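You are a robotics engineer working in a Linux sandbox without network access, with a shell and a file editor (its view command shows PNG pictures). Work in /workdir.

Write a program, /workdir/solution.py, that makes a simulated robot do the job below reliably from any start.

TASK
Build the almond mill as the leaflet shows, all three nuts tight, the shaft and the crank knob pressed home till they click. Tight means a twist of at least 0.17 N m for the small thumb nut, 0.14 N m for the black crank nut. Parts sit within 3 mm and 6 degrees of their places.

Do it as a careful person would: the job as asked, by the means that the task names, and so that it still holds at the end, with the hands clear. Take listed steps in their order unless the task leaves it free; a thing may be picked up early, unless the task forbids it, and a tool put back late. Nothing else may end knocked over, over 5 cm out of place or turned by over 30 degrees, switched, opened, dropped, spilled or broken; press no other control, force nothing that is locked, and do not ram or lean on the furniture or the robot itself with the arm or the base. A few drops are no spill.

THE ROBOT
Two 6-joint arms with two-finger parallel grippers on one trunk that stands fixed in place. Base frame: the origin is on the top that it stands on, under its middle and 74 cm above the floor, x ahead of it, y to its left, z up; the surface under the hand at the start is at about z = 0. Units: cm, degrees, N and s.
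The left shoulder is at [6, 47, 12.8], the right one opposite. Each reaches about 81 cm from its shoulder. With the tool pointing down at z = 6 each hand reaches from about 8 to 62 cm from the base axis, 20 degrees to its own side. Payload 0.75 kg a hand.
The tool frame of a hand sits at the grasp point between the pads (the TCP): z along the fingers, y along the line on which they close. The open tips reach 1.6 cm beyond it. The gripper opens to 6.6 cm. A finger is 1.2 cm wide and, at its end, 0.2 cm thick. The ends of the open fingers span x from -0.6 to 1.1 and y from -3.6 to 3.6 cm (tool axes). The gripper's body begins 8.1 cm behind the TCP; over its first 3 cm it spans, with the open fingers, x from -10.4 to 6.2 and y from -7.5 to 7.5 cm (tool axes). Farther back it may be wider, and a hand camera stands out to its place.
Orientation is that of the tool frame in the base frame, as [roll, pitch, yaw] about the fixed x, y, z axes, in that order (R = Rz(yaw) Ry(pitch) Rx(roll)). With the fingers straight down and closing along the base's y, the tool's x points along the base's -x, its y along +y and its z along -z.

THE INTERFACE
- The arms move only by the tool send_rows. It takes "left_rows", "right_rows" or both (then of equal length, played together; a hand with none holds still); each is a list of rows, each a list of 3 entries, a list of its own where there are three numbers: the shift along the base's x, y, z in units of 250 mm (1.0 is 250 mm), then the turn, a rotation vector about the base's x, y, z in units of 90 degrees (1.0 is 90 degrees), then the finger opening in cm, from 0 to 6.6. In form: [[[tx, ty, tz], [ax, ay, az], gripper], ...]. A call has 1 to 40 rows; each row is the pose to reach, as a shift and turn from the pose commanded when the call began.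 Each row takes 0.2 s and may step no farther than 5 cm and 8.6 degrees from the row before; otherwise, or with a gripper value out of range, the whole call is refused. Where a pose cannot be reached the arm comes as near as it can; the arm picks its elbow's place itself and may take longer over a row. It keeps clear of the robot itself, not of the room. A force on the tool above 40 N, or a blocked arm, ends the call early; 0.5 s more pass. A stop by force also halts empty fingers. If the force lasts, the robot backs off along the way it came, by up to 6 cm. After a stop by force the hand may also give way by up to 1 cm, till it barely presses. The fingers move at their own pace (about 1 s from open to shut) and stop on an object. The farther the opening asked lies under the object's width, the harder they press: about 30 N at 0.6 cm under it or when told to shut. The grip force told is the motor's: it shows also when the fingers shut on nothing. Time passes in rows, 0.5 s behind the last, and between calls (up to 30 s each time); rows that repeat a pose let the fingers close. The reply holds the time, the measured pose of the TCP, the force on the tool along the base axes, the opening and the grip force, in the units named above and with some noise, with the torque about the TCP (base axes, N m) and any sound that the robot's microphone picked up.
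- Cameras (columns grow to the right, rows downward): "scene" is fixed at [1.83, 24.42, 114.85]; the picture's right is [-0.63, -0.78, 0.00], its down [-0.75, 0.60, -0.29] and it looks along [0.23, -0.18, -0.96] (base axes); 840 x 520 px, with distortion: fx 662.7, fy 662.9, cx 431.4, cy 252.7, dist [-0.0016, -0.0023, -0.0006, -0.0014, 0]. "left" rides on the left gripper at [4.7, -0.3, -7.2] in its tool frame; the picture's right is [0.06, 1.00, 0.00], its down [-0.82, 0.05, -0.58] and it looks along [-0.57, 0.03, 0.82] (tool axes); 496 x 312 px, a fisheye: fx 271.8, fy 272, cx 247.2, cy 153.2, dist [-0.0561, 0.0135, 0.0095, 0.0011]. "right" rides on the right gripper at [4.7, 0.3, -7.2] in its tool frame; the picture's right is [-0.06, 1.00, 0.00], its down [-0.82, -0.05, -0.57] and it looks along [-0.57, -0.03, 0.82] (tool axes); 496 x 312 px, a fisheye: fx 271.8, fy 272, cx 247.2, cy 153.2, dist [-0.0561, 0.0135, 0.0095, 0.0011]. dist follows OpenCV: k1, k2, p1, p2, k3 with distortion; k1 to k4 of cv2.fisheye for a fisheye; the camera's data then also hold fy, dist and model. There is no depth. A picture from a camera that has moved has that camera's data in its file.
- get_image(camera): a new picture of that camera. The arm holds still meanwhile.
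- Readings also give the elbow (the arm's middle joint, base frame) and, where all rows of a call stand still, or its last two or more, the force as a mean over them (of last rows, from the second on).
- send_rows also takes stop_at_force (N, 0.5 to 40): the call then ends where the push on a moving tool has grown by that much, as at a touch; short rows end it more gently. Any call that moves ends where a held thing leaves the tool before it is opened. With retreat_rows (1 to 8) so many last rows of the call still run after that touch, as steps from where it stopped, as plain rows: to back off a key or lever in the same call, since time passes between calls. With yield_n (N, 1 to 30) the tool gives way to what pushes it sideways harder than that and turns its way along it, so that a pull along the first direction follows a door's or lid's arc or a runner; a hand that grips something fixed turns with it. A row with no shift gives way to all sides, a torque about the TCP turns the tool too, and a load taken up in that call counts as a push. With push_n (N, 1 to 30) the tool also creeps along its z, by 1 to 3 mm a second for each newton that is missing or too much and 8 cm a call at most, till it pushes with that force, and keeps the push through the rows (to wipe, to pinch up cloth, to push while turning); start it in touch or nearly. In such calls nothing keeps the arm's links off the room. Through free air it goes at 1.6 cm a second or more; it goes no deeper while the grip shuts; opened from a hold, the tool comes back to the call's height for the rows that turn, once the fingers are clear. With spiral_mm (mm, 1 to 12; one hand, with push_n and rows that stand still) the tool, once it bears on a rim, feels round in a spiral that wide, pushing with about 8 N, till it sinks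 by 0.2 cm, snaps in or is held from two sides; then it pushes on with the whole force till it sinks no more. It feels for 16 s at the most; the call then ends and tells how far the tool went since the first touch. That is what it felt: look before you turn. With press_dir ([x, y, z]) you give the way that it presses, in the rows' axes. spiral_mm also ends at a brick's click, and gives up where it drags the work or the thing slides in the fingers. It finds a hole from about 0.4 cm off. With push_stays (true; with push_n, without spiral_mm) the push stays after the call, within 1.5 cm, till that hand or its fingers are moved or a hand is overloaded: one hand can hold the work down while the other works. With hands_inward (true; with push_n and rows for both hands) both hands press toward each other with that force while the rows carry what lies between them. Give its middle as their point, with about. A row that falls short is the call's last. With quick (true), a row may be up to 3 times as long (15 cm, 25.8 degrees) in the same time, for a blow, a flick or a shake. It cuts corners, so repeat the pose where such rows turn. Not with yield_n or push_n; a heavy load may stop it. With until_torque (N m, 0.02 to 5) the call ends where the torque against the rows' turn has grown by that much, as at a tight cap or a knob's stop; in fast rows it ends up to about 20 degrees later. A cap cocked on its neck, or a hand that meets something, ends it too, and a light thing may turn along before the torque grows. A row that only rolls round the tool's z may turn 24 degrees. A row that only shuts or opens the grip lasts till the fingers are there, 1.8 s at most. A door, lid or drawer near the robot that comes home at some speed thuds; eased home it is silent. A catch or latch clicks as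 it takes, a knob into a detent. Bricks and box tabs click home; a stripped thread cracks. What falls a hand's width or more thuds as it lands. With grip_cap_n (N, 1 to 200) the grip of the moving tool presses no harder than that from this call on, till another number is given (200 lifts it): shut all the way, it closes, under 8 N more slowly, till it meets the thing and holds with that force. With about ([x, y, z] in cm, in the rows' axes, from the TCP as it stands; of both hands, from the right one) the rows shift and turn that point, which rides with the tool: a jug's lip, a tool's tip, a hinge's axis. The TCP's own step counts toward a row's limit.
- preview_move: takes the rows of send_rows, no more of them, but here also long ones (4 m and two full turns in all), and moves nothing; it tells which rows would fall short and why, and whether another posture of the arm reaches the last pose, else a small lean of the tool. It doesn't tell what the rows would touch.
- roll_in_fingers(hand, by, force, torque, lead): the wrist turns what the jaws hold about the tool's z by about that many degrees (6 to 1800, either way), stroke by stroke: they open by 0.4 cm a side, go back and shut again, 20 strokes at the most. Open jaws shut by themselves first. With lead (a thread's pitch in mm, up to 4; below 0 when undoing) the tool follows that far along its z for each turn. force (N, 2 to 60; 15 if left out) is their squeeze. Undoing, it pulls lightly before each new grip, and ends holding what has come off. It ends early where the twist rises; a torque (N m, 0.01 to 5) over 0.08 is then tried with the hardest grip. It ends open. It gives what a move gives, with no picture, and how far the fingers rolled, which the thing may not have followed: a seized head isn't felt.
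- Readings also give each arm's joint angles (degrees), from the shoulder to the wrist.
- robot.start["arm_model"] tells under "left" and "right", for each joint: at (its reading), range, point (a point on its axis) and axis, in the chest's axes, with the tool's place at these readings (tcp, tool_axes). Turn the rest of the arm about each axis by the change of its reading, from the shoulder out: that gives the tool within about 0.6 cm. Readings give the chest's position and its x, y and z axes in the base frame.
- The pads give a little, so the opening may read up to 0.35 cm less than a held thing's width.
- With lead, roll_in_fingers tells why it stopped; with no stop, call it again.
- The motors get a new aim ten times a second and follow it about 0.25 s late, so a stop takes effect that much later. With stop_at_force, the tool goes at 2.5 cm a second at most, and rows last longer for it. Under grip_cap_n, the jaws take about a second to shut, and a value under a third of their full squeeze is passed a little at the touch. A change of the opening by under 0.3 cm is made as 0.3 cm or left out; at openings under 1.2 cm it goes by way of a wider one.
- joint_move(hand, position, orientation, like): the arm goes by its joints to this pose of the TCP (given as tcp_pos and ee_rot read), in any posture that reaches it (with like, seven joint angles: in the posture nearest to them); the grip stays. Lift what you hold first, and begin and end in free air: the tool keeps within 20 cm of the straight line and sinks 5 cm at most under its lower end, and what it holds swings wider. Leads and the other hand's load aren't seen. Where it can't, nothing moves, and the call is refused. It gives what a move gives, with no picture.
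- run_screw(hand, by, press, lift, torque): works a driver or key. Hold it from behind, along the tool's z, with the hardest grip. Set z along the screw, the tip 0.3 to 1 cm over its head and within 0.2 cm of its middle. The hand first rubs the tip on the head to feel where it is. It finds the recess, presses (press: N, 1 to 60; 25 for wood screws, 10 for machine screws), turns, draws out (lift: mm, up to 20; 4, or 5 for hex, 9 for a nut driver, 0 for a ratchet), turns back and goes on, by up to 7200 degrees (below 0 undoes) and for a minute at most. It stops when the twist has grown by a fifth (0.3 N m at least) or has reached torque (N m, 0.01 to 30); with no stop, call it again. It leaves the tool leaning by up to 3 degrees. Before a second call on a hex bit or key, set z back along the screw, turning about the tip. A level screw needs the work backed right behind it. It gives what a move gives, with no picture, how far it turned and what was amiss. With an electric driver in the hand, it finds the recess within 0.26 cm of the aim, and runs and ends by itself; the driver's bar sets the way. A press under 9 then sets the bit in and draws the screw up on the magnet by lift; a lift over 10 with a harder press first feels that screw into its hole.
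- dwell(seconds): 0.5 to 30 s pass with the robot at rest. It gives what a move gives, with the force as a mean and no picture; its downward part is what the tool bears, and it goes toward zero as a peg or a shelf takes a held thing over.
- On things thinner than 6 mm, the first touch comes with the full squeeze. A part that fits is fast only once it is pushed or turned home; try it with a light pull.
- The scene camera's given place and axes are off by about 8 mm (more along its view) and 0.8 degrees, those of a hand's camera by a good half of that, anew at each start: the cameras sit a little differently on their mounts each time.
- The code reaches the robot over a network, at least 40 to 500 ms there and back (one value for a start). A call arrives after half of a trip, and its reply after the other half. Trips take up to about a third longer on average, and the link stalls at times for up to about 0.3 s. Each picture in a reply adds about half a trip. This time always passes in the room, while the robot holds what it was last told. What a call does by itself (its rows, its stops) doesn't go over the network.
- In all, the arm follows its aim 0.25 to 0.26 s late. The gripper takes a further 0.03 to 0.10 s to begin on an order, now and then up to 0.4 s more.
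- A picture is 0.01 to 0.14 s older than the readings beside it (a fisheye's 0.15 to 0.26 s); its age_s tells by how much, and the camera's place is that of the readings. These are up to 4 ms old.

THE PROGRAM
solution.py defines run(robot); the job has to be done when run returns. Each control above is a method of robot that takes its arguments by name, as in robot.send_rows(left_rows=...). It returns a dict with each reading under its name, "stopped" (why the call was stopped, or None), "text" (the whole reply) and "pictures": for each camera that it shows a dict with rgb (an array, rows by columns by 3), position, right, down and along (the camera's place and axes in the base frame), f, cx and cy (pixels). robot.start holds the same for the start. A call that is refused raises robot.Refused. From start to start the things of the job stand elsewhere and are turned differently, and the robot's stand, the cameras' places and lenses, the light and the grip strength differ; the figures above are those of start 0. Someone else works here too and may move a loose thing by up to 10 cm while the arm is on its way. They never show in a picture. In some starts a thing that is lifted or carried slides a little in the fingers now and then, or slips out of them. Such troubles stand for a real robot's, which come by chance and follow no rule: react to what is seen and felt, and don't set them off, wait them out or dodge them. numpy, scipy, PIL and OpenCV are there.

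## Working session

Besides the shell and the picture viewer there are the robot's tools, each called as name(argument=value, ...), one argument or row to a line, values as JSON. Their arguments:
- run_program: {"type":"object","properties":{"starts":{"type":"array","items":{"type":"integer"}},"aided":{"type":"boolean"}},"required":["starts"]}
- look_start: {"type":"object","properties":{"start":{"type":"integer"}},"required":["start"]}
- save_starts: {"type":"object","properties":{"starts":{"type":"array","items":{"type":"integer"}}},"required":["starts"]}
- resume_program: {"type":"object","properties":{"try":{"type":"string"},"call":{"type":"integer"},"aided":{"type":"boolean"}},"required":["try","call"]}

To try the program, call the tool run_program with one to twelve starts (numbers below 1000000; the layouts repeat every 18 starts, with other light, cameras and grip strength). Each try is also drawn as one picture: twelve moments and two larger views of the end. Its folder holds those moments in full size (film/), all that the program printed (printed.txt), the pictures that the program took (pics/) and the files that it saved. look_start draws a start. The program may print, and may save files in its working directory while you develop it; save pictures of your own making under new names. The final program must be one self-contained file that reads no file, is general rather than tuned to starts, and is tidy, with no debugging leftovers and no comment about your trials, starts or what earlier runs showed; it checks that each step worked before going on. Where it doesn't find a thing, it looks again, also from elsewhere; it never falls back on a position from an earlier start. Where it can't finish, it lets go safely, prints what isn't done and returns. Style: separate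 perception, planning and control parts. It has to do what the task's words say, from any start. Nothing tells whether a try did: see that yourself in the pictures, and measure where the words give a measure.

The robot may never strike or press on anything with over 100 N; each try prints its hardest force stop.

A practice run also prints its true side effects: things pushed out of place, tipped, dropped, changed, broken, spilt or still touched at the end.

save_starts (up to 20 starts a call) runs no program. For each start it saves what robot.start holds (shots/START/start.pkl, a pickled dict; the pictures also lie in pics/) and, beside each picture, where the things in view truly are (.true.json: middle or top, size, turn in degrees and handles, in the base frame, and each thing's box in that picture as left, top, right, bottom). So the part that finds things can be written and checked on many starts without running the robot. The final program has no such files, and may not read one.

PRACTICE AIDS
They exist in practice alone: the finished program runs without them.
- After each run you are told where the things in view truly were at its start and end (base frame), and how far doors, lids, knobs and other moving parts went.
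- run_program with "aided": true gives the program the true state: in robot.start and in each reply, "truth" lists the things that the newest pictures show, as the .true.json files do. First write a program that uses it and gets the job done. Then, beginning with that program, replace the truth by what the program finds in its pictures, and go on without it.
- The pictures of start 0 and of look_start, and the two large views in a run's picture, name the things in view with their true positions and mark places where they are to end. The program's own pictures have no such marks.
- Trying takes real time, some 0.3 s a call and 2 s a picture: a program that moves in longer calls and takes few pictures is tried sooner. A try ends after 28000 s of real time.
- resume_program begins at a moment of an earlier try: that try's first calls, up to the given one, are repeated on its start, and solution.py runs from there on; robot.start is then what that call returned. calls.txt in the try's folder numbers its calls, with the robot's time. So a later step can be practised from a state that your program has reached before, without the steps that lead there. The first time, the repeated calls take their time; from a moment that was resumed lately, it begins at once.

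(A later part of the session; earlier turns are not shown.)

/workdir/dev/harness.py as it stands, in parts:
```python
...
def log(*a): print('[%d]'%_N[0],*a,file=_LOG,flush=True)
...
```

```bash
cd /workdir/dev; cat src/10_solids.py src/15_arm.py src/17_parts.py
```

```text
class Prism:
    """A polygon drawn up from one height to another, with round holes (x, y, radius)."""

    def __init__(self, corners, bottom, top, holes=()):
        self.corners = np.array(corners, float)
        self.bottom, self.top, self.holes = bottom, top, holes
        self.sides = np.roll(self.corners, -1, 0) - self.corners

    def edges(self, eye, spacing):
        """Points along the edges, and the edges' directions there."""
        lines, rings = [], []
        for corner, side in zip(self.corners, self.sides):
            lines.append(((*corner, self.bottom), (*corner, self.top)))
            lines += [((*corner, z), (*(corner + side), z)) for z in (self.bottom, self.top)]
        for x, y, radius in self.holes:
            rings += [((x, y, z), radius) for z in (self.bottom, self.top)]
        return _sample_edges(lines, rings, spacing)

    def crossings(self, origins, rays):
        """Distances at which the rays meet each face; NaN where they miss it."""
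        offset = self.corners[None] - origins[:, None, :2]
        across = rays[:, 0:1] * self.sides[:, 1] - rays[:, 1:2] * self.sides[:, 0] + 1e-12
        far = (offset[..., 0] * self.sides[:, 1] - offset[..., 1] * self.sides[:, 0]) / across
        along = (offset[..., 0] * rays[:, 1:2] - offset[..., 1] * rays[:, 0:1]) / across
        z = origins[:, 2:] + far * rays[:, 2:]
        hit = (along >= 0) & (along <= 1) & (z >= self.bottom) & (z <= self.top)
        found = [np.where(hit, far, np.nan)]
        for level in (self.bottom, self.top):
            far = (level - origins[:, 2:]) / (rays[:, 2:] + 1e-12)
            inside = self._covers(origins[:, :2] + far * rays[:, :2])
            found.append(np.where(inside[:, None], far, np.nan))
        return np.hstack(found)

    def _covers(self, points):
        offset = points[:, None] - self.corners[None]
        share = offset[..., 1] / (self.sides[:, 1] + 1e-12)
        crossed = (share >= 0) & (share < 1) & (offset[..., 0] < share * self.sides[:, 0])
        inside = crossed.sum(1) % 2 == 1
        for x, y, radius in self.holes:
            inside &= norm(points - (x, y)) > radius
        return inside

    def hull(self):
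        return np.array([(*c, z) for c in self.corners for z in (self.bottom, self.top)])

    def excess(self, points):
        """How far the points lie outside the bounding box, along each of its axes."""
        hull = self.hull()
        return np.maximum(hull.min(0) - points, points - hull.max(0))


class Lathe:
    """A closed profile of (radius, height) points, turned about an upright axis."""

    def __init__(self, profile, x=0.0, y=0.0):
        self.profile = np.array(profile, float)
        self.centre = np.array([x, y, 0.0])
        self.steps = np.roll(self.profile, -1, 0) - self.profile

    def edges(self, eye, spacing):
        """Points along the rims and along the outline seen from the eye, with directions."""
        eye = eye - self.centre
        lines = []
        for (r, z), (dr, dz) in zip(self.profile, self.steps):
            if abs(dz) < 0.1 or r + dr / 2 < 0.01:
                continue
            cosine = (r + dr / dz * (eye[2] - z)) / max(norm(eye[:2]), 1e-6)
            for side in (-1, 1) if abs(cosine) < 1 else ():
                angle = np.arctan2(eye[1], eye[0]) + side * np.arccos(cosine)
                out = np.array([np.cos(angle), np.sin(angle), 0.0])
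                start = self.centre + out * r + UP * z
                lines.append((start, start + out * dr + UP * dz))
        rings = [(self.centre + UP * z, r) for r, z in self.profile if r > 0]
        return _sample_edges(lines, rings, spacing)

    def crossings(self, origins, rays):
        """Distances at which the rays meet each face; NaN where they miss it."""
        origins = origins - self.centre
        found = []
        for (r, z), (dr, dz) in zip(self.profile, self.steps):
            if r + dr / 2 < 0.01:
                continue
            if abs(dz) < 1e-6:
                far = (z - origins[:, 2]) / (rays[:, 2] + 1e-12)
                share = (norm(origins[:, :2] + far[:, None] * rays[:, :2]) - r) / dr
                found.append(np.where((share >= 0) & (share <= 1), far, np.nan))
                continue
            radius, growth = r + dr / dz * (origins[:, 2] - z), dr / dz * rays[:, 2]
            a = (rays[:, :2] ** 2).sum(1) - growth ** 2 + 1e-12
            b = (rays[:, :2] * origins[:, :2]).sum(1) - radius * growth
            square = b * b - a * ((origins[:, :2] ** 2).sum(1) - radius ** 2)
            for sign in (-1, 1):
                far = (sign * np.sqrt(np.abs(square)) - b) / a
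                share = (origins[:, 2] + far * rays[:, 2] - z) / dz
                found.append(np.where((square > 0) & (share >= 0) & (share <= 1), far, np.nan))
        return np.array(found).T

    def hull(self):
        return np.vstack([circle(r, 12, z) for r, z in self.profile]) + self.centre

    def excess(self, points):
        """How far the points lie outside the bounding cylinder, across and along it."""
        (radius, top), bottom = self.profile.max(0), self.profile[:, 1].min()
        return np.c_[norm(points[:, :2] - self.centre[:2]) - radius,
                     np.maximum(bottom - points[:, 2], points[:, 2] - top)]


class Moved:
    """A solid in another pose."""

    def __init__(self, solid, pose):
        self.solid, self.pose, self.back = solid, pose, inverse(pose)

    def edges(self, eye, spacing):
        points, directions = self.solid.edges(apply(self.back, eye), spacing)
        return apply(self.pose, points), directions @ self.back[:3, :3]

    def crossings(self, origins, rays):
        return self.solid.crossings(apply(self.back, origins), rays @ self.pose[:3, :3])

    def hull(self):
        return apply(self.pose, self.solid.hull())

    def excess(self, points):
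        return self.solid.excess(apply(self.back, points))


def _sample_edges(lines, rings, spacing):
    points, directions = [], []
    for start, end in np.array(lines, float).reshape(-1, 2, 3):
        count = max(1, int(norm(end - start) / spacing))
        points.append(start + (end - start) * ((np.arange(count) + 0.5) / count)[:, None])
        directions.append(np.tile(unit(end - start), (count, 1)))
    for centre, radius in rings:
        out = circle(1.0, max(8, int(2 * np.pi * radius / spacing)))
        points.append(centre + out * radius)
        directions.append(np.c_[-out[:, 1], out[:, 0], out[:, 2]])
    return np.vstack(points), np.vstack(directions)


def block(x0, x1, y0, y1, bottom, top, holes=()):
    return Prism([(x0, y0), (x1, y0), (x1, y1), (x0, y1)], bottom, top, holes)


class Shape:
    """Solids that make up one part; its origin is in the middle of its foot."""

    def __init__(self, *solids):
        self.solids = solids
        self.hull = np.vstack([solid.hull() for solid in solids])
        self.low, self.high = self.hull.min(0), self.hull.max(0)
        self.middle = (self.low + self.high) / 2
        self.radius = float(norm(self.hull[:, :2]).max())
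        self.height = float(self.high[2])

    def edges(self, eye, spacing):
        edges = (solid.edges(eye, spacing) for solid in self.solids)
        return tuple(map(np.vstack, zip(*edges)))

    def hides(self, points, eye):
        """Which of the points the shape keeps from the eye's sight."""
        rays, reach = unit(eye - points), norm(eye - points)
        hidden = np.zeros(len(points), bool)
        near = norm(np.cross(self.middle - points, rays)) < norm(self.high - self.middle)
        for solid in self.solids:
            test = np.flatnonzero(near & ~hidden)
            if len(test):
                far = solid.crossings(points[test], rays[test])
                hidden[test] = ((far > 0.06) & (far < reach[test, None])).any(1)
        return hidden

    def clearance(self, points):
        """Each point's distance from the shape's rough bounds; below zero inside them."""
        excesses = (solid.excess(points) for solid in self.solids)
        return np.min([norm(np.maximum(e, 0)) + np.minimum(e.max(1), 0) for e in excesses], 0)


def clearance(bodies, points):
    """Each point's distance from the nearest of some bodies, which are (shape, pose) pairs."""
    return np.min([shape.clearance(apply(inverse(pose), points)) for shape, pose in bodies]
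                  + [np.full(len(points), np.inf)], 0)


class Kinematics:
    """One arm's geometry. Its six angles: waist, shoulder, elbow, roll, pitch and twist."""

    def __init__(self, model, chest):
        points, at = np.array(model["point"]), model["at"]
        self.sign = float(np.sign(model["axis"][0][2]))
        self.shoulder = points[1] + chest
        upper = points[3] - points[1]
        self.upper, self.fore = norm(upper), norm(points[5] - points[3])
        self.hand = norm(np.array(model["tcp"]) - points[5])
        outward = turn_z(self.sign * at[0])[:3, 0]
        self.crook = heading((upper[2], upper @ outward)) - at[1]
        self.limits = np.array(model["range"])[[0, 1, 3, 4, 5, 6]]
        self.camera = np.array([4.75, 0.3 * self.sign, -7.15])

    def angles(self, readings):
        sign = self.sign
        return np.array(readings)[[0, 1, 3, 4, 5, 6]] * (sign, 1, 1, sign, 1, sign)

    def elbow(self, angles):
        lean = turn_z(angles[0]) @ turn_y(angles[1] + self.crook)
        return self.shoulder + lean[:3, 2] * self.upper

    def overhang(self, angles):
        """How far the upper arm stands out sideways beyond its shoulder."""
        waist, lean = np.radians(angles[:2])
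        return (np.sign(self.shoulder[1]) * self.upper * np.sin(lean) * np.sin(waist)
                + 4.6 * abs(np.cos(waist)) + 1.5 * abs(np.sin(waist)))

    def hand_overhang(self, pose):
        return (np.sign(self.shoulder[1]) * (apply(pose, HAND_POINTS)[:, 1] - self.shoulder[1])).max()

    def hand_gap(self, pose):
        """How far the hand's middle is from the shoulder."""
        return norm(apply(pose, (0, 0, -9)) - self.shoulder)

    def wrist(self, pose):
        """The way from the shoulder to the wrist for a tool pose."""
        return pose[:3, 3] - pose[:3, 2] * self.hand - self.shoulder

    def forward(self, angles):
        forearm = turn_z(angles[0]) @ turn_y(angles[1] + angles[2]) @ shift(z=self.fore)
        wrist = turn_z(angles[3]) @ turn_y(angles[4]) @ turn_z(angles[5])
        return shift(*self.elbow(angles)) @ forearm @ wrist @ shift(z=self.hand)

    def solve(self, pose):
        """The angles for a tool pose, elbow up and wrist bent down; None out of reach."""
        wrist = self.wrist(pose)
        span, a, b = norm(wrist), self.upper, self.fore
        if not 5 < span < a + b:
            return None
        waist, lean = heading(wrist), heading((wrist[2], norm(wrist[:2])))
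        upper = lean - np.degrees(np.arccos((a * a + span * span - b * b) / (2 * a * span)))
        fore = lean + np.degrees(np.arccos((b * b + span * span - a * a) / (2 * b * span)))
        rest = (turn_z(waist) @ turn_y(fore))[:3, :3].T @ pose[:3, :3]
        return np.array([waist, upper - self.crook, fore - upper + self.crook,
                         heading(rest[:, 2]), tilt_of(rest), heading((-rest[2, 0], rest[2, 1]))])


# One finger in the tool's axes, with y counted outward from its pad: its blade, its root,
# and the three edges that its own camera sees against the background.
FINGER_BLADE = [(-0.3, 0, 1.6), (0.82, 0, 1.6), (-0.3, 0.17, 1.6), (0.82, 0.17, 1.6),
                (-2.35, 0.6, -4.2), (-2.35, 2.6, -4.2), (2.2, 0.65, -4.2), (2.0, 2.6, -4.2),
                (1.65, 2.05, -2.5)]
FINGER_ROOT = [(x, y, z) for y in (0.65, 2.62)
               for x, z in ((2.1, -3.9), (2.6, -4.45), (2.7, -5.2), (2.2, -7.0), (-2.2, -7.0),
                            (-2.6, -5.0), (-2.35, -4.0))]
FINGER_EDGES = [((1.61, 2.01, -2.5), (0.79, 0.17, 1.6)), ((0.79, 0.01, 1.6), (-0.16, 0, 1.6)),
                ((-0.16, 0, 1.6), (-2.31, 0.6, -4.2))]
FINGER_HULLS = [ConvexHull(points).equations for points in (FINGER_BLADE, FINGER_ROOT)]
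PAD = np.array([0.2, 0.0, 1.0])
WIDEST = 6.6

# The hand behind the fingers as boxes (x, y and z ranges): rail, motor, and the two cameras.
HAND_BOXES = [((-2.6, 2.3), (-7.5, 7.5), (-11.3, -8.1)), ((-3.4, 2.0), (-2.2, 2.2), (-21, -12)),
              ((2.8, 6.2), (-1.2, 1.2), (-9.0, -6.9)), ((-10.6, -3.4), (-2.3, 2.3), (-13, -9.6))]


def grid(box, step):
    axes = [np.linspace(low, high, int(np.ceil((high - low) / step)) + 1) for low, high in box]
    return np.array(list(itertools.product(*axes)))


HAND_POINTS = np.vstack([grid(box, 1.8) for box in HAND_BOXES])
FINGER_POINTS = np.vstack([np.linspace(FINGER_BLADE[tip], FINGER_BLADE[root], 6)
                           for tip, root in ((0, 4), (1, 6), (2, 5), (3, 7))] + [FINGER_ROOT])


def both_fingers(points, opening):
    """Points of one finger as those of both, in the tool's axes."""
    points = np.array(points, float) + (0, opening / 2, 0)
    return np.concatenate([points, points * (1, -1, 1)])


OPEN_HAND = np.vstack([HAND_POINTS, both_fingers(FINGER_POINTS, WIDEST)])


@dataclass(frozen=True)
class Grip:
    """A way to hold a part: where the pads meet it, and how the tool stands there."""

    point: tuple
    width: float
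    yaw: float = 0.0
    lean: float = 0.0
    spare: float = 1.6

    @property
    def opening(self):
        return min(WIDEST, self.width + self.spare)

    def tool(self, tilt):
        """The tool's pose in the part's axes, tilted about the line on which it closes."""
        sink = 0.6 * np.cos(np.radians(tilt)) + 0.55 * abs(np.sin(np.radians(tilt))) - 0.6
        return (shift(*self.point) @ turn_z(self.yaw) @ turn_x(self.lean) @ shift(z=sink)
                @ turn_y(-tilt) @ DOWN @ shift(*-PAD))


@dataclass(frozen=True, eq=False)
class Kind:
    """A kind of thing.

    period: the turn after which it looks the same; 0 if it is round.
    rest: how deep it stands in the rest without which it would fall over.
    lie: for a part that has fallen over, its own pose in the axes of the place where it lies.
    righted: the kind that such a part becomes as a hand turns it toward upright.
    """

    name: str
    look: tuple
    shape: Shape
    period: float = 0
    grips: tuple = ()
    rest: float = 0.0
    lie: np.ndarray = field(default_factory=shift)
    righted: "Kind" = None

    @property
    def standing(self):
        return self.righted.standing if self.righted else self


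def _base_shape():
    front = [(4.3, 4.3), (4.84, 4.3), (4.84, 4.78), (5.76, 4.78), (5.76, 4.3), (6.3, 4.3),
             (6.3, 6.3), (4.3, 6.3)]
    back = front + [(4.3, 5.76), (4.78, 5.76), (4.78, 4.84), (4.3, 4.84)]
    posts = [Prism(np.array(back if y > 0 else front) * (x, y), 1.6, 6.6)
             for x in (-1, 1) for y in (-1, 1)]
    studs = [Lathe([(0, 6.6), (0.29, 6.6), (0.29, 8.85), (0, 8.85)], a, a) for a in (-5.5, 5.5)]
    return Shape(block(-7.72, 7.72, -7.72, 7.72, 0.35, 1.6), *posts, *studs)


def _drawer_shape():
    walls = [(-4.1, -4.7), (-3.6, -4.7), (-3.6, 5.0), (3.6, 5.0), (3.6, -4.7), (4.1, -4.7),
             (4.1, 5.5), (-4.1, 5.5)]
    return Shape(Prism(walls, 0, 4.0), block(-4.1, 4.1, -5.5, -4.7, 0, 4.7),
                 block(-3.6, 3.6, -4.7, 5.0, 0, 0.5))


def _flanged(bore, neck, neck_height, radius, height):
    return Shape(Lathe([(bore, 0), (neck, 0), (neck, neck_height), (radius, neck_height),
                        (radius, height), (bore, height)]))


def _tube(bore, radius, bottom, top):
    return Lathe([(bore, bottom), (radius, bottom), (radius, top), (bore, top)])


def _both_ways(point, width, yaw=0.0, lean=0.0, spare=1.6):
    return Grip(point, width, yaw, lean, spare), Grip(point, width, yaw + 180, -lean, spare)


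# Looks from above: how much lighter, redder and yellower than the table.
BLACK, SILVER, GREEN = (-0.6, 0, -0.04), (0.1, 0, -0.02), (-0.5, -0.33, 0)
BRASS, COPPER = (-0.28, 0.18, 0.65), (-0.3, 0.33, 0.45)
BEECH, WALNUT = (-0.4, 0.24, 0.35), (-0.85, 0.2, 0.18)

BASE = Kind("mill base", BLACK, _base_shape(), 360)
PANEL = Kind("side panel", BEECH, Shape(block(-4.7, 4.7, -0.4, 0.4, 0, 5.0)), 180,
             _both_ways((0, 0, 3.8), 0.8, spare=1.3), rest=1.0)
DRAWER = Kind("meal drawer", BEECH, _drawer_shape(), 360, _both_ways((0, -5.1, 3.8), 0.8))
DECK = Kind("green deck plate", GREEN,
            Shape(block(-6.7, 6.7, -6.7, 6.7, 0, 1.0,
                        [(5.5, 5.5, 0.33), (-5.5, -5.5, 0.33), (0, 0, 1.85)]),
                  _tube(2.36, 2.89, 1.0, 2.2), _tube(0.5, 0.86, 0.5, 1.6)), 180,
            (Grip((0, 0, 1.8), 5.8, -45),))
THUMB_NUT = Kind("small thumb nut", BRASS, _flanged(0.3, 0.75, 0.54, 1.23, 1.5),
                 grips=(Grip((-0.2, 0, 1.0), 2.5),))
THREAD = [(0.39, height) for height in np.arange(9.92, 11.1, 0.125)]
SHAFT = Kind("mill shaft", SILVER,
             Shape(Lathe([(0, 0), (0.3, 0), (0.3, 1.15), (0.39, 1.15), *THREAD, (0.28, 11.3),
                          (0, 11.3)])),
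             grips=(Grip((0, 0, 4.9), 0.8, spare=2.0),), rest=2.1)
CONE = Kind("cone burr", BLACK,
            Shape(Lathe([(0.44, 0), (1.4, 0), (0.9, 1.2), (0.9, 2.1), (0.44, 2.1)])),
            grips=(Grip((0, 0, 1.9), 1.8),))
RING = Kind("ring burr", BLACK, Shape(_tube(1.73, 2.28, 0, 2.2)), grips=(Grip((0, 0, 1.95), 4.6),))
WORM = Kind("feed worm", SILVER,
            Shape(Lathe([(0.44, 0.05), (1.0, 0.05), (1.0, 2.0), (0.85, 2.2), (0.44, 2.2)])),
            grips=(Grip((0, 0, 1.4), 2.0),))
HOPPER = Kind("copper hopper", COPPER,
              Shape(Lathe([(2.37, 0), (2.68, 0), (2.68, 1.37), (4.6, 4.22), (4.6, 4.8),
                           (4.23, 4.8), (4.23, 4.28), (2.37, 1.41)])),
              grips=_both_ways((0, 4.42, 4.85), 0.35))
BRIDGE = Kind("black bridge", BLACK,
              Shape(block(-5.27, 5.27, -1.2, 1.2, 0.5, 1.3, [(0, 0, 0.75)]),
                    block(-5.27, -4.78, -1.2, 1.2, 0, 0.5), block(4.78, 5.27, -1.2, 1.2, 0, 0.5)),
              180, (Grip((0, 0, 1.05), 2.4),))
BUSH = Kind("brass bush", BRASS, _flanged(0.46, 0.68, 0.75, 1.18, 1.5),
            grips=(Grip((0, 0, 1.45), 2.35),))
CRANK = Kind("mill crank", SILVER,
             Shape(_tube(0.46, 1.14, 0, 1.17), block(0.85, 7.8, -0.78, 0.78, 0, 0.68),
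                   Lathe([(0, 0.68), (0.34, 0.68), (0.34, 2.25), (0, 2.25)], 6.95)),
             360, _both_ways((2.3, 0, 0.75), 1.6))
SPACER = Kind("copper spacer", COPPER, Shape(_tube(0.47, 1.08, 0, 0.8)), grips=(Grip((0, 0, 0.75), 2.2),))
CRANK_NUT = Kind("black crank nut", BLACK, _flanged(0.44, 0.78, 0.58, 1.38, 1.45),
                 grips=(Grip((-0.2, 0, 1.0), 2.8),))
KNOB_PROFILE = np.array([(0, 0), (1.07, 0), (1.07, 1.6), (1.38, 2.07), (1.38, 3.08), (0.9, 3.6),
                         (0, 3.6)])
KNOB = Kind("crank knob", WALNUT, Shape(Lathe(KNOB_PROFILE)), grips=(Grip((0, 0, 2.55), 2.8),))
CRANK_WITH_KNOB = Shape(*CRANK.shape.solids[:2], Lathe(KNOB_PROFILE + (0, 0.75), 6.95))
FITTED_CRANK = replace(CRANK, grips=_both_ways((3.6, 0, 0.75), 1.6, spare=1.8))
POST = Kind("corner post", BLACK, Shape(block(-1, 1, -1, 1, 1.6, 6.6)), 90, (Grip((0, 0, 4), 2.0),))
RACK = Kind("panel rack", BEECH,
            Shape(*(block(-3.5, 3.5, a, b, 0, 1.4)
                    for a, b in ((-5.6, -4.53), (-3.47, -0.53), (0.53, 3.47), (4.53, 5.6)))), 180)
HOLDER = Kind("shaft holder", BEECH, Shape(_tube(0.48, 1.89, 0, 2.6)))
PEG = Kind("peg rest", BEECH, Shape(Lathe([(0, 0), (1.6, 0), (1.6, 0.4), (0.33, 0.4), (0.33, 1.15),
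                                    (0, 1.15)])))
MAST = Kind("robot's mast", BLACK, Shape(_tube(0, 5.0, 0, 7), _tube(0, 3.5, 7, 60)))
STAND = Kind("arm's stand", BLACK, Shape(_tube(0, 10.3, 0, 2), _tube(0, 6.5, 2, 18)))

# Rests are found together with the parts that stand in them.
FULL_RACK = Kind("rack of panels", BEECH,
                 Shape(*RACK.shape.solids,
                       *(block(-4.7, 4.7, y - 0.4, y + 0.4, 0.4, 5.4) for y in (-4, 0, 4))), 180)
FULL_HOLDER = Kind("shaft in its holder", BEECH,
                   Shape(*HOLDER.shape.solids, _tube(0, 0.39, 0.4, 11.8)))
CONTENTS = {FULL_RACK: [(RACK, shift())] + [(PANEL, shift(0, y, 0.4)) for y in (-4, 0, 4)],
            FULL_HOLDER: [(HOLDER, shift()), (SHAFT, shift(z=0.5))]}


def _fallen(righted, turn, *grips, period=360):
    """A part turned over on the table; the grips are given in the part's own axes."""
    part = righted.standing
    turned = Shape(*(Moved(solid, turn) for solid in part.shape.solids))
    lie, holds = shift(*-turned.middle[:2], -turned.low[2]) @ turn, ()
    for grip in grips:
        point = np.array(grip.point, float)
        for pose in (righted.lie, lie):
            point += pose[2, :3] * max(0, LOWEST_SLANT_GRIP - apply(pose, point)[2])
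        holds += _both_ways(tuple(apply(lie, point) - 0.2 * UP), grip.width,
                            heading((lie @ grip.tool(0))[:3, 1]) - 90)
    return Kind(part.name, part.look, Shape(*(Moved(solid, lie) for solid in part.shape.solids)),
                period, holds, lie=lie, righted=righted)


def _tumbled(kind, height, *leans):
    """A round part on its side, on its head, and leaning by some angles."""
    grip = Grip((0, 0, height), kind.grips[0].width)
    by_ends = Grip(tuple(kind.shape.middle), kind.shape.height, lean=90)
    on_side = _fallen(kind, turn_y(90), grip, by_ends)
    return [on_side, _fallen(on_side, turn_y(180), grip, period=0),
            *(_fallen(kind, turn_y(lean), grip) for lean in leans)]


def _fallen_kinds():
    """The ways in which parts that were dropped come to rest."""
    kinds = [*_tumbled(THUMB_NUT, 1.04, 43), *_tumbled(BUSH, 1.12, 54), *_tumbled(KNOB, 2.55),
             *_tumbled(CRANK_NUT, 1.02, 44), _tumbled(CONE, 1.65)[1]]
    kinds += [_tumbled(kind, kind.shape.middle[2])[0] for kind in (RING, WORM, SPACER)]
    kinds += [_fallen(SHAFT, turn_y(90), *(Grip((0, 0, height), 0.8) for height in (5.6, 3.4, 8.2)))]
    top = Grip((0, 0, 1.65), 1.8)
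    kinds += [_fallen(_fallen(CONE, turn_y(20), top), turn_y(108), top)]
    rims, neck = [Grip((0, y, 5.0), 0.35) for y in (-4.42, 4.42)], Grip((0, 0, 0.55), 5.4)
    kinds += [_fallen(HOPPER, turn_y(66), *rims),
              _fallen(_fallen(HOPPER, turn_y(90)), turn_y(180), neck, period=0)]
    kinds += [_fallen(CRANK, turn_x(angle), Grip((6.95, 0, 1.6), 0.7, 90)) for angle in (90, -90)]
    middle = Grip((0, 0, 0.9), 2.4)
    on_end = _fallen(BRIDGE, turn_y(90), middle)
    kinds += [on_end, _fallen(on_end, turn_y(180), middle, period=180)]
    on_end = _fallen(PANEL, turn_y(90), Grip((0, 0, 2.5), 0.8), period=180)
    return kinds + [on_end, _fallen(on_end, turn_x(90), Grip((0, 0, 2.5), 5.0, lean=90), period=180)]


# How high above the table the pads have to be when the hand is tilted far.
LOWEST_SLANT_GRIP = 0.92
FALLEN = _fallen_kinds()


def attitudes(kind):
    return [kind] + [fallen for fallen in FALLEN if fallen.standing is kind]


@dataclass(eq=False)
class Thing:
    """A thing on the table, where it was last seen."""

    kind: Kind
    pose: np.ndarray
    fitted: bool = False

    @property
    def body(self):
        return self.kind.shape, self.pose

    @property
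    def middle(self):
        return apply(self.pose, self.kind.shape.middle)
```

```bash
cd /workdir/dev; cat harness.py | head -120; grep -a -B4 'SCREW' ../runs/041_start86/log.txt | cut -c1-160; grep -a -i heard ../runs/041_start86/log.txt | cut -c1-160 | head
```

```text
# ---- development harness ----
import pickle as _pk, time as _time, os as _os
np.set_printoptions(precision=2,suppress=True,linewidth=170)
_LOG=open('log.txt','w'); _N=[0]; TRUTH=[]
def log(*a): print('[%d]'%_N[0],*a,file=_LOG,flush=True)
_call=Link.call
def _c(self,control,**k):
    r=_call(self,control,**k); _N[0]+=1
    if r.get('truth'): TRUTH[:]=r['truth']
    with open('calls.pkl','ab') as f: _pk.dump((_N[0],control,k,{a:b for a,b in r.items() if a not in('pictures','truth','arm_model')},_ORD[:]),f)
    _ORD[:]=[]
    if control!='get_image':
        h=k.get('hand') or ('left' if 'left_rows' in k else 'right')
        extra=[l for l in r['text'].split('\n') if not l.startswith(('left_','right_','chest','time_s','left joints','right joints'))]
        log('   .',control[:4],h[0],len(k.get(h+'_rows',())),{a:b for a,b in k.items() if 'rows' not in a and a!='hand'} or '','t',r['time_s'],r[h+'_tcp_pos'],'F',r[h+'_wrist_force'],'Tz',r[h+'_ft_torque'][2],'w',r[h+'_gripper_width'],r[h+'_grip_force'],*extra)
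    return r
Link.call=_c
_ORD=[];_sd=Arm._send
def _s(self,orders,**k): _ORD[:]=[np.array(orders),self.bias,self.calibration.joints];return _sd(self,orders,**k)
Arm._send=_s
_vi=View.__init__
def _v(self,picture,calibration,*a):
    _vi(self,picture,calibration,*a); self.n=_N[0]
    _pk.dump((picture,calibration.joints,calibration.mount,calibration.kinematics and calibration.kinematics.sign,a,list(TRUTH)),open('v%d.pkl'%_N[0],'wb'))
View.__init__=_v
def truth(kind,near=None):
    c=[t for t in TRUTH if t['name']==kind.name]
    if not c: return None
    t=min(c,key=lambda t:norm(np.array(t['centre'])-near[:3,3]) if near is not None else 0)
    return t['centre'],t['yaw'],t['tilt']
def show(kind,pose): return '%s yaw %.1f tilt %.1f'%(apply(pose,(0,-.8,2.35) if kind is DRAWER else kind.shape.middle),yaw_of(pose),tilt_of(pose))
_li=Link.__init__
def _l(self,robot):
    _li(self,robot)
    if 'arm_model' not in self.readings: log('no arm model');self.readings['arm_model']=_pk.load(open('/workdir/shots/0/start.pkl','rb'))['arm_model']
    TRUTH[:]=robot.start.get('truth') or []
Link.__init__=_l
_KINDS={k.name:k for k in list(globals().values())[::-1] if isinstance(k,Kind)}
_KINDS.update({k.name+'#%d'%i:k for i,k in enumerate(FALLEN)})
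def mark(view,kind,pose):
    with open('marks.pkl','ab') as f: _pk.dump((view.n,kind.name,pose@kind.lie),f)
_ARM=('ordered_opening','lead','bias','order','anchored')
def checkpoint(b):
    d=dict(time=b.link.readings['time_s'],tcp=b.link.readings['left_tcp_pos'],n=_N[0],done=len(b.done),away=b.hands.away,clutter=b.planner.clutter.heights,model=b.link.readings['arm_model'],
      things=[(t.kind.name+('#%d'%FALLEN.index(t.kind) if t.kind in FALLEN else ''),t.pose,t.fitted,t in b.mill.parts.values(),t.kind.shape.low,t.kind.shape.high) for t in b.things],
      arms={h:([getattr(a,k) for k in _ARM],a.calibration.joints,a.calibration.mount) for h,a in b.hands.arms.items()})
    _pk.dump(d,open('state_%02d_%d.pkl'%(len(b.done),_N[0]),'wb'));log('CHECKPOINT',len(b.done),'cpu %.0f'%_time.process_time(),_time.strftime('%H:%M:%S'))
def resume(b):
    import glob
    r=b.link.readings
    if r['time_s']<1: return False
    ds=[_pk.load(open(f,'rb')) for f in glob.glob('/workdir/runs/*/state_*.pkl')]
    d=min(ds,key=lambda d:norm(np.array(d['tcp'])-r['left_tcp_pos'])+abs(d['time']-r['time_s'])/50);_N[0]=d['n']
    log('RESUME',d['done'],d['time'],r['time_s'],d['tcp'],r['left_tcp_pos'])
    b.done[:]=LEAFLET[:d['done']];b.hands.away=d['away'];c=b.planner.clutter=Clutter.__new__(Clutter);c.heights=d['clutter']
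    for n,p,f,m,lo,hi in d['things']:
        t=Thing(_KINDS.get(n) or Kind(n,SILVER,Shape(block(lo[0],hi[0],lo[1],hi[1],lo[2],hi[2]))),p,f);b.things.append(t)
        if m: b.mill.parts[t.kind]=t
        if n=='leaflet': b.scout.screens=[t]
    for h,(v,j,m) in d['arms'].items():
        a=b.hands.arms[h];a.calibration.joints,a.calibration.mount=j,m
        for k,x in zip(_ARM,v): setattr(a,k,x)
    b.go_on();return True
_START=int(_os.getcwd().split('start')[1].split('_')[0])
[452]    . send l 1  t 845.7 [43.98, 5.9, 9.97] F [-4.6, 4.8, -0.9] Tz 0.39 w 2.4 33.4
[452]   tighten aim -150.2 lag 0.76 Tz 0.39 [-0.01  0.02  0.06] 2.4
[453]    . send l 1  t 846.8 [43.97, 5.89, 9.96] F [-4.6, 6.4, 0.6] Tz -0.19 w 2.4 33.5
[454]    . send l 2  t 848.3 [43.96, 5.92, 9.83] F [-5.8, 5.4, -2.5] Tz 0.04 w 3.56 0.1
[454] SCREW True (np.float64(-153.0), np.float64(153.0))
--
[619]    . send l 1  t 1101.7 [33.89, 17.73, 9.86] F [-0.8, 0.5, 0.4] Tz 0.39 w 2.32 32.8
[619]   tighten aim -150.0 lag 0.80 Tz 0.39 [-0.04  0.04  0.01] 2.32
[620]    . send l 1  t 1102.9 [33.88, 17.73, 9.86] F [0.1, 0.2, 0.0] Tz 0.04 w 2.32 32.5
[621]    . send l 2  t 1104.5 [33.95, 17.73, 9.86] F [0.2, -0.7, -1.1] Tz -0.03 w 3.64 0.0
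[621] SCREW True (np.float64(-153.0), np.float64(153.0))
--
[1207]    . send l 1  t 2181.5 [38.95, 11.75, 19.69] F [1.9, -3.6, 2.4] Tz 0.45 w 2.64 33.0
[1207]   tighten aim -118.2 lag 1.18 Tz 0.45 [-0.02 -0.08  0.23] 2.64
[1208]    . send l 1  t 2182.6 [38.94, 11.75, 19.69] F [-0.7, 0.0, -1.9] Tz -0.11 w 2.64 33.4
[1209]    . send l 2  t 2184.1 [38.95, 11.76, 19.69] F [-0.6, 0.5, -0.8] Tz -0.08 w 3.92 0.0
[1209] SCREW True (np.float64(-153.0), np.float64(153.0))
[648]    . send l 3  t 1160.4 [38.81, 12.34, 13.47] F [2.7, -3.2, 10.1] Tz -0.06 w 0.68 33.1 heard: snap
[1269]    . send r 2 {'grip_cap_n': 24} t 2317.9 [38.25, 4.72, 16.99] F [1.3, 0.2, -5.0] Tz 0.15 w 4.36 19.4 heard: snap
```

```bash
cd /workdir/dev; cat > chk.sh <<'E'
#!/bin/bash
for d in /workdir/runs/$1*; do echo -n "${d##*/}: Tz "; grep -a -B3 'SCREW' $d/log.txt | grep -a tighten | sed -E 's/.*Tz ([0-9.-]+).*/\1/' | tr '\n' ' '; grep -a 'heard' $d/log.txt | sed -E 's/^\[([0-9]+)\].*heard: (.*)/\1:\2/' | cut -c1-30 | tr '\n' ' '; echo -n " slips $(grep -a SETBACK $d/log.txt | grep -ac 'left the tool')"; echo " $(grep -aE '\] (END|GIVEUP)' $d/log.txt)"; done
E
chmod +x chk.sh; ./chk.sh 041
```

```text
041_start86: Tz 0.39 0.39 0.45 648:snap 1269:snap  slips 0 [1290] END
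041_start87: Tz 0.37 0.46 0.42 685:snap 1530:snap  slips 1 [1538] END
041_start88: Tz 0.39 0.44 0.50 751:snap 1467:snap  slips 0 [1475] END
041_start89: Tz 0.41 0.39 0.40 626:snap 920:thud stopped in row 15 (le 1483:snap  slips 5 [1490] END
041_start90: Tz 0.41 0.38 0.39 709:snap 1448:snap  slips 2 [1469] END
041_start91: Tz 0.41 0.38 0.49 623:snap 1264:snap  slips 0 [1272] END
041_start92: Tz 0.42 0.48 0.36 615:snap 1341:snap  slips 1 [1349] END
041_start93: Tz 0.39 0.42 0.35 651:snap 1425:snap  slips 0 [1433] END
041_start94: Tz 0.38 0.38 0.40 703:snap 1404:snap  slips 2 [1412] END
041_start95: Tz 0.43 0.37 0.37 731:snap 1473:snap  slips 0 [1481] END
```

```bash
cd /workdir/dev; cat src/20_view.py src/22_calibrate.py
```

```text
# ======================================================================================
# PERCEPTION
# ======================================================================================

EDGE_BINS = 8


@dataclass
class Calibration:
    """How an arm's joints and its camera truly sit, against what is read."""

    kinematics: Kinematics = None
    joints: np.ndarray = field(default_factory=lambda: np.zeros(6))
    mount: np.ndarray = field(default_factory=lambda: np.zeros(6))

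    def correction(self, angles):
        """The pose that takes the tool from where it is read to where it is."""
        if self.kinematics is None:
            return np.eye(4)
        forward = self.kinematics.forward
        return forward(angles + self.joints) @ inverse(forward(angles))


class View:
    """A picture, with the camera's place and, for a hand camera, the hand's state."""

    def __init__(self, picture, calibration, angles=None, read_tool=None, opening=None):
        self.rgb = picture["rgb"]
        self.size = np.array(self.rgb.shape[1::-1])
        self.focal = np.array([picture["f"], picture.get("fy", picture["f"])])
        self.centre = np.array([picture["cx"], picture["cy"]])
        self.distortion = np.array(picture.get("dist", np.zeros(5)), float)
        self.fisheye = picture.get("model") == "fisheye"
        axes = np.array([picture[name] for name in ("right", "down", "along")]).T
        place = picture["position"]
        if read_tool is not None:
            place = apply(read_tool, calibration.kinematics.camera)
        self.read_pose = make_pose(place, Rotation.from_matrix(axes).as_matrix())
        self.angles, self.read_tool, self.opening = angles, read_tool, opening
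        self.calibrate(calibration)

    def calibrate(self, calibration):
        correction = calibration.correction(self.angles)
        self.pose = correction @ self.read_pose @ twist(calibration.mount)
        self.eye = self.pose[:3, 3]
        self.tool = None if self.read_tool is None else correction @ self.read_tool

    def shrunk(self, factor):
        """The same view with fewer pixels."""
        view = copy(self)
        for name, member in vars(View).items():
            if isinstance(member, cached_property):
                vars(view).pop(name, None)
        view.rgb = cv2.resize(self.rgb, None, fx=1 / factor, fy=1 / factor, interpolation=cv2.INTER_AREA)
        view.size, view.focal = self.size // factor, self.focal / factor
        view.centre = (self.centre + 0.5) / factor - 0.5
        return view

    def project(self, points):
        local = (points - self.eye) @ self.pose[:3, :3]
        k = self.distortion
        if self.fisheye:
            radius = np.maximum(norm(local[..., :2]), 1e-9)
            angle = np.arctan2(radius, local[..., 2])
            scale = angle * np.polyval([*k[::-1], 1], angle ** 2) / radius
            return local[..., :2] * scale[..., None] * self.focal + self.centre
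        flat = local[..., :2] / np.maximum(local[..., 2:], 1e-3)
        square = (flat ** 2).sum(-1, keepdims=True)
        skew = 2 * (flat * k[[3, 2]]).sum(-1, keepdims=True)
        flat = flat * (1 + k[0] * square + k[1] * square ** 2 + skew) + square * k[[3, 2]]
        return flat * self.focal + self.centre

    def local_rays(self, pixels):
        flat = ((np.asarray(pixels, float) - self.centre) / self.focal).reshape(-1, 1, 2)
        lens = cv2.fisheye if self.fisheye else cv2
        flat = lens.undistortPoints(flat, np.eye(3), self.distortion).reshape(-1, 2)
        return unit(np.c_[flat, np.ones(len(flat))])

    def rays(self, pixels):
        return self.local_rays(pixels) @ self.pose[:3, :3].T

    def on_level(self, pixels, z):
        rays = self.rays(pixels)
        return self.eye + rays * ((z - self.eye[2]) / np.minimum(rays[:, 2:], -1e-3))

    def scale(self, point):
        """Pixels for each cm at that point."""
        return self.focal[0] / norm(point - self.eye)

    def behind_fingers(self, points, margin=0.08):
        hidden = np.zeros(len(points), bool)
        if self.tool is None:
            return hidden
        local = apply(inverse(self.tool), np.vstack([self.eye, points]))
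        for side, planes in itertools.product((-1, 1), FINGER_HULLS):
            mirrored = local * (1, side, 1) - (0, self.opening / 2, 0)
            heights = mirrored @ planes[:, :3].T + planes[:, 3] - margin
            slope = heights[1:] - heights[0] + 1e-12
            share = -heights[0] / slope
            enter = np.where(slope < 0, share, 0).max(1)
            leave = np.where(slope > 0, share, 1).min(1)
            hidden |= np.maximum(enter, 0) < np.minimum(leave, 1)
        return hidden

    def shows(self, points, margin=0.08):
        pixels = self.project(points)
        inside = ((pixels > 3) & (pixels < self.size - 4)).all(1)
        return inside & ~self.behind_fingers(points, margin)

    @cached_property
    def clear(self):
        """Mask of the pixels that the fingers leave free."""
        columns, rows = np.meshgrid(*(np.arange(1.5, n, 4) for n in self.size))
        points = self.eye + 30 * self.rays(np.c_[columns.ravel(), rows.ravel()])
        free = ~self.behind_fingers(points, 0.15).reshape(rows.shape)
        return cv2.resize(free.astype(np.float32), tuple(self.size)) > 0.9

    def covered_by(self, things):
        """Mask of the pixels within the things' convex outlines."""
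        mask = np.zeros(self.size[::-1], np.uint8)
        for shape, pose in (thing.body for thing in things):
            points = apply(pose, shape.edges(apply(inverse(pose), self.eye), 0.5)[0])
            points = points[unit(points - self.eye) @ self.pose[:3, 2] > 0.3]
            if len(points):
                cv2.fillConvexPoly(mask, cv2.convexHull(self.project(points).astype(np.int32)), 1)
        return mask > 0

    @cached_property
    def tones(self):
        """Log brightness and two log colour contrasts."""
        smooth = cv2.GaussianBlur(self.rgb.astype(np.float32), (0, 0), 0.7)
        red, green, blue = np.moveaxis(np.log(smooth + 20), 2, 0)
        return np.dstack([(red + green + blue) / 3, red - green, (red + green) / 2 - blue])

    @cached_property
    def table_tones(self):
        samples = self.tones[self.clear][::7]
        return np.median(samples[samples[:, 0] > np.percentile(samples[:, 0], 25)], axis=0)

    @cached_property
    def gradients(self):
        return [cv2.Scharr(self.tones, cv2.CV_32F, *order) / 32 for order in ((1, 0), (0, 1))]

    @cached_property
    def faint(self):
        """The edge strength that is hardly told from the picture's grain."""
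        strength = np.sqrt(sum((g ** 2).sum(2) for g in self.gradients))
        return max(0.012, 3.0 * float(np.percentile(strength[self.clear], 35)))

    @cached_property
    def edge_maps(self):
        """For each direction across an edge, how surely one runs through or by each pixel."""
        gx, gy = self.gradients
        total = (gx ** 2 + gy ** 2).sum(2) + 1e-9
        maps = []
        for angle in np.arange(EDGE_BINS) * np.pi / EDGE_BINS:
            c, s = float(np.cos(angle)), float(np.sin(angle))
            power = ((c * gx + s * gy) ** 2).sum(2)
            line = np.zeros((5, 5), np.uint8)
            dx, dy = round(2 * c), round(2 * s)
            cv2.line(line, (2 - dx, 2 - dy), (2 + dx, 2 + dy), 1)
            crest = power / (cv2.dilate(power, line) + 1e-9)
            sharp = (np.sqrt(power) - np.sqrt(cv2.erode(power, line))) ** 2
            sure = sharp / (sharp + self.faint ** 2 / 2) * crest ** 2 * (power / total) ** 3
            maps.append(np.maximum(sure, 0.7 * cv2.dilate(sure, np.ones((3, 3), np.uint8))))
        return np.array(maps)

    def edges_across(self, pixels, normals, reach):
        """Offsets along each normal at which edges cross it, and how sure each is."""
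        steps = np.arange(-reach - 1, reach + 1.1, 0.5)
        spots = (pixels[:, None] + normals[:, None] * steps[:, None]).astype(np.float32)
        along = (normals[:, None, ::-1] * (1, -1)).astype(np.float32)
        slope = sum(cv2.remap(g, spots + along * k, None, cv2.INTER_CUBIC) * n[:, None, None]
                    for g, n in zip(self.gradients, normals.T) for k in (-1, 0, 1))
        strength = norm(slope) / 3
        steepness = strength * np.exp(cv2.remap(self.tones, spots, None, cv2.INTER_CUBIC)[..., 0])
        before, here, after = steepness[:, :-2], steepness[:, 1:-1], steepness[:, 2:]
        peak = (here >= before) & (here > after)
        between = (before - after) / np.minimum(before - 2 * here + after, -1e-9) / 4
        sure = strength ** 2 / (strength ** 2 + (1.5 * self.faint) ** 2)
        return steps[1:-1] + between * peak, sure[:, 1:-1] * peak


@dataclass
class Outline:
    """The edges of a shape that a view shows: in the shape's axes and in the picture."""

    points: np.ndarray
    pixels: np.ndarray
    normals: np.ndarray

    @cached_property
    def weights(self):
        """Points count the more, the fewer others run their way."""
        rarity = (np.abs(self.normals @ self.normals.T) > 0.85).sum(1) ** -0.6
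        return rarity * len(rarity) / max(rarity.sum(), 1e-9)


def outline(view, shape, pose, others=(), spacing=3.0):
    """The edges in sight; others are (shape, pose) pairs that may stand before them."""
    eye = apply(inverse(pose), view.eye)
    points, directions = shape.edges(eye, spacing / view.scale(apply(pose, shape.middle)))
    placed = apply(pose, points)
    keep = np.flatnonzero(view.shows(placed))
    for body, place in ((shape, pose), *others):
        back = inverse(place)
        keep = keep[~body.hides(apply(back, placed[keep]), apply(back, view.eye))]
    pixels = view.project(placed[keep])
    along = unit(view.project(apply(pose, points[keep] + 0.01 * directions[keep])) - pixels)
    return Outline(points[keep], pixels, along[:, ::-1] * (1, -1))


def edge_support(view, edges, moves):
    """The share of an outline that lies on edges, for each move (moves x points x 2)."""
    angles = np.arctan2(edges.normals[:, 1], edges.normals[:, 0])
    bins = np.rint(angles / np.pi * EDGE_BINS).astype(int) % EDGE_BINS
    spots = np.clip(np.rint(edges.pixels + moves), 0, view.size - 1).astype(np.int32)
    return view.edge_maps[bins, spots[..., 1], spots[..., 0]] @ edges.weights / (len(bins) + 8)


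def pixel_motion(view, edges, pose, pivot):
    """How each outline point moves in the picture with the six motions about a pivot."""
    local = apply(inverse(pivot) @ pose, edges.points)
    moved = [apply(pivot @ twist(step), local) for step in np.eye(6) * 1e-3]
    return (view.project(np.array(moved)) - edges.pixels) / 1e-3


@dataclass
class Fit:
    """A pose found in pictures: the share of its edges seen there, and their number."""

    pose: np.ndarray
    support: float
    count: int


def refine(views, shape, pose, freedom, others=(), pivot=None, reach=4.0, carried=False):
    """Draws a shape onto the nearest edges of the views.

    freedom: how far the pose may be off, along and about the axes of the pivot, which is given
    in the shape's axes. A carried shape's pose is given in the tool's axes.
    """
    pivot = np.eye(4) if pivot is None else pivot
    stiffness = 1 / np.maximum(np.array(freedom, float), 1e-4) ** 2
    total, support, count = np.zeros(6), 0.0, 0
    for widths in ((reach / 2, reach / 3, reach / 4), (1.0, 0.8, 0.7), (0.7, 0.6, 0.6)):
        rows = []
        for view in views:
            placed = view.tool @ pose if carried else pose
            edges = outline(view, shape, placed, others)
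            if len(edges.points):
                motion = pixel_motion(view, edges, placed, placed @ pivot)
                rows.append(((motion * edges.normals).sum(2).T, edges.weights,
                             *view.edges_across(edges.pixels, edges.normals, np.ceil(reach))))
        if not rows:
            return Fit(pose, 0.0, 0)
        slopes, weights, offsets, sure = map(np.concatenate, zip(*rows))
        step = np.zeros(6)
        for width in np.repeat(widths, 3):
            belief = sure * np.exp(-0.5 * ((offsets - (slopes @ step)[:, None]) / width) ** 2)
            seen = belief.sum(1)
            aim = (belief * offsets).sum(1) / (seen + 1e-9)
            weighted = slopes.T * (seen / (seen + 0.25))
            step = np.linalg.solve(weighted @ slopes + np.diag(stiffness),
                                   weighted @ aim - stiffness * total)
        pose = pose @ pivot @ twist(step) @ inverse(pivot)
        total += step
        near = np.abs(offsets - (slopes @ step)[:, None]) < 1.1
        count = len(slopes)
        support = float((sure * near).max(1) @ weights / (count + 8))
    return Fit(pose, support, count)


def search(views, shape, poses, offsets, others=(), carried=False, keep=1, doubt=1e-9):
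    """The best few of the poses, each shifted by its best offset, with their support.

    doubt: a number of edge points counted as not found, against poses that are hardly in view.
    """
    found = []
    for pose in poses:
        support, weight = np.zeros(len(offsets)), doubt
        for view in views:
            frame = view.tool if carried else np.eye(4)
            edges = outline(view, shape, frame @ pose, others, spacing=4.0)
            if len(edges.points):
                pivot = frame @ shift(*pose[:3, 3])
                moves = np.tensordot(offsets, pixel_motion(view, edges, frame @ pose, pivot)[:3], 1)
                support += edge_support(view, edges, moves) * len(edges.points)
                weight += len(edges.points)
        for _ in range(keep):
            best = support.argmax()
            found.append((support[best] / weight, shift(*offsets[best]) @ pose))
            support[norm(offsets - offsets[best]) < 0.25] = 0
    return sorted(found, key=lambda entry: -entry[0])[:keep]


def offsets_within(step, x=0.0, y=0.0, z=0.0):
    axes = [np.arange(-round(reach / step), round(reach / step) + 1) * step for reach in (x, y, z)]
    return np.array(np.meshgrid(*axes)).reshape(3, -1).T


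def locate(views, shape, pose, within, turn=0.0, others=(), lift=0.03, lean=0.05):
    """Finds a standing shape within some cm and some degrees of a pose."""
    step = 1.5 / max(view.scale(pose[:3, 3]) for view in views)
    count = int(np.ceil(np.radians(turn) * shape.radius / step / 2.5))
    poses = [pose @ turn_z(yaw) for yaw in np.linspace(-turn, turn, 2 * count + 1)]
    found = search(views, shape, poses, offsets_within(step, within, within), others, keep=2)
    freedom = (1, 1, lift, lean, lean, 5 if turn else 0)
    fits = [refine(views, shape, guess, freedom, others) for _, guess in found]
    return max(fits, key=lambda fit: fit.support - 0.04 * flat_distance(fit.pose, pose))



def finger_distances(views):
    """Each pixel's distance from the fingers' outline, at three times the pictures' size."""
    grey = np.percentile([view.rgb.mean(2) for view in views], 70, axis=0).astype(np.uint8)
    grey = cv2.resize(grey, None, fx=3, fy=3, interpolation=cv2.INTER_CUBIC)
    free = cv2.threshold(grey, 0, 1, cv2.THRESH_OTSU)[1]
    outside, inside = (cv2.distanceTransform(mask, cv2.DIST_L2, 0) for mask in (free, 1 - free))
    return cv2.GaussianBlur(outside - inside, (0, 0), 2) / 3


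def finger_misfit(view, distances):
    points = np.vstack([np.linspace(*edge, 8)[1:-1] for edge in FINGER_EDGES])
    pixels = view.project(apply(view.tool, both_fingers(points, view.opening)))
    return map_coordinates(distances, 3 * pixels.T[::-1] + 1, order=1, mode="nearest", output=float)


def shared_features(views):
    """Features that pairs of views share: the views' numbers, and the ray in each camera."""
    sift = cv2.SIFT_create(contrastThreshold=0.015, enable_precise_upscale=True)
    features, numbers, rays = {}, [], []
    for number, view in enumerate(views):
        mask = cv2.erode(view.clear.astype(np.uint8), np.ones((9, 9), np.uint8))
        spots, looks = sift.detectAndCompute(cv2.cvtColor(view.rgb, cv2.COLOR_RGB2GRAY), mask)
        fine = [index for index, spot in enumerate(spots) if spot.size < 9]
        if len(fine) > 15:
            features[number] = (view.local_rays([spots[index].pt for index in fine]),
                                unit(np.sqrt(looks[fine])))
    for pair in itertools.combinations(features, 2):
        (first, first_looks), (second, second_looks) = (features[number] for number in pair)
        unlike = 1 - first_looks @ second_looks.T
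        match, least = unlike.argmin(1), np.partition(unlike, 1, axis=1)
        good = (least[:, 0] < 0.65 * least[:, 1]) & (unlike.argmin(0)[match] == range(len(match)))
        both = np.stack([first[good], second[match[good]]], 1)
        if len(both) >= 14:
            flat = (both[..., :2] / both[..., 2:]).swapaxes(0, 1).copy()
            agree = cv2.findEssentialMat(*flat, np.eye(3), cv2.RANSAC, 0.999, 0.004)[1]
            if agree is not None and agree.sum() >= max(14, len(both) / 3):
                rays.extend(both[agree.ravel() > 0])
                numbers += [pair] * int(agree.sum())
    return np.array(numbers, int).reshape(-1, 2), np.array(rays).reshape(-1, 2, 3)


def feature_misfit(views, numbers, rays):
    """By how many pixels the two rays to each shared feature miss one another."""
    poses = np.array([view.pose for view in views])[numbers]
    first, second = np.einsum("nkij,nkj->kni", poses[..., :3, :3], rays)
    across = poses[:, 1, :3, 3] - poses[:, 0, :3, 3]
    planes = np.cross(across, first), np.cross(across, second)
    return views[0].focal[0] * (planes[0] * second).sum(1) / np.hypot(*map(norm, planes))


def robust_fit(misfit, values, spread, widths):
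    """Values, expected within a spread of zero, that leave the least misfit but for outliers."""
    for width in widths:
        errors = misfit(values)
        slopes = np.array([(misfit(values + step) - errors) / 1e-3
                           for step in 1e-3 * np.eye(len(values))]).T
        step = np.zeros(len(values))
        for _ in range(4):
            weighted = slopes.T / (1 + ((errors + slopes @ step) / width) ** 2) ** 1.5
            step = -np.linalg.solve(weighted @ slopes + np.diag(spread ** -2.0),
                                    weighted @ errors + values / spread ** 2)
        values = values + step
    misfit(values)
    return values


def edge_sightings(view, thing, others):
    """Points of a thing, with the pixel and the normal of the edge that a view shows at each."""
    fit = refine([view], *thing.body, (0.3, 0.3, 0.1, 0, 0, 0), others)
    edges = outline(view, thing.kind.shape, fit.pose, others, spacing=8.0)
    if fit.support < 0.55 or not len(edges.points):
        return None
    offsets, sure = view.edges_across(edges.pixels, edges.normals, 1.0)
    pixels = edges.pixels + edges.normals * np.take_along_axis(offsets, sure.argmax(1)[:, None], 1)
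    good = sure.max(1) > 0.5
    return Outline(edges.points[good], pixels[good], edges.normals[good])


class Calibrator:
    """Fits the arms' calibrations to views: by the fingers, shared features and known things."""

    SPREAD = np.tile([1.2, 0.4, 0.4, 2.5, 1.5, 2.0] + [0.5] * 6, 2)

    def __init__(self, calibrations, views):
        self.calibrations, self.by_hand = calibrations, views
        self.views = [view for hand in HANDS for view in views[hand]]
        self.distances = {hand: finger_distances(views[hand]) for hand in HANDS}
        self.values = robust_fit(self._fingers, np.zeros(24), self.SPREAD, (30, 15, 8, 4, 2, 1))
        self.features = shared_features(self.views)
        self.values = robust_fit(self._fingers_and_features, self.values, self.SPREAD,
                                 (30, 15, 8, 4, 2, 1, 0.7, 0.7))

    def _fingers(self, values):
        for hand, (joints, mount) in zip(HANDS, values.reshape(2, 2, 6)):
            self.calibrations[hand].joints, self.calibrations[hand].mount = joints, mount
            for view in self.by_hand[hand]:
                view.calibrate(self.calibrations[hand])
        return np.concatenate([finger_misfit(self.by_hand[hand][0], self.distances[hand])
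                               for hand in HANDS])

    def _fingers_and_features(self, values):
        """The fingers count many times over, so that the features cannot outvote them."""
        return np.r_[np.tile(self._fingers(values) / 3, 40),
                     feature_misfit(self.views, *self.features)]

    def feature_points(self):
        """Where the shared features lie."""
        numbers, rays = self.features
        poses = np.array([view.pose for view in self.views])[numbers]
        first, second = np.einsum("nkij,nkj->kni", poses[..., :3, :3], rays)
        normal = np.cross(first, second)
        sure = (norm(normal) > 0.15) & (np.abs(feature_misfit(self.views, numbers, rays)) < 1)
        reach = (np.cross(poses[:, 1, :3, 3] - poses[:, 0, :3, 3], second) * normal).sum(1)
        return poses[sure, 0, :3, 3] + first[sure] * (reach[sure] / norm(normal[sure]) ** 2)[:, None]

    def level(self, things):
        """Refits the calibrations, and the things' places, so that they stand on the table."""
        sightings = [(view, number, edges) for number, thing in enumerate(things)
                     for view in nearest_views(self.views, *thing.body, count=8)
                     if (edges := edge_sightings(view, thing, bodies_near(things, thing.pose, thing)))]
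        poses = [thing.pose for thing in things]

        def misfit(values):
            errors = [self._fingers_and_features(values[:24])]
            for thing, pose, (x, y, yaw) in zip(things, poses, values[24:].reshape(-1, 3)):
                thing.pose = shift(x, y) @ pose @ turn_z(yaw * bool(thing.kind.period))
            for view, number, edges in sightings:
                pixels = view.project(apply(things[number].pose, edges.points))
                errors.append(((pixels - edges.pixels) * edges.normals).sum(1) / 1.5)
            return np.concatenate(errors)

        extra = np.ones(3 * len(things))
        self.values = robust_fit(misfit, np.r_[self.values, 0 * extra], np.r_[self.SPREAD, extra],
                                 (3, 1.5, 0.7))[:24]
```

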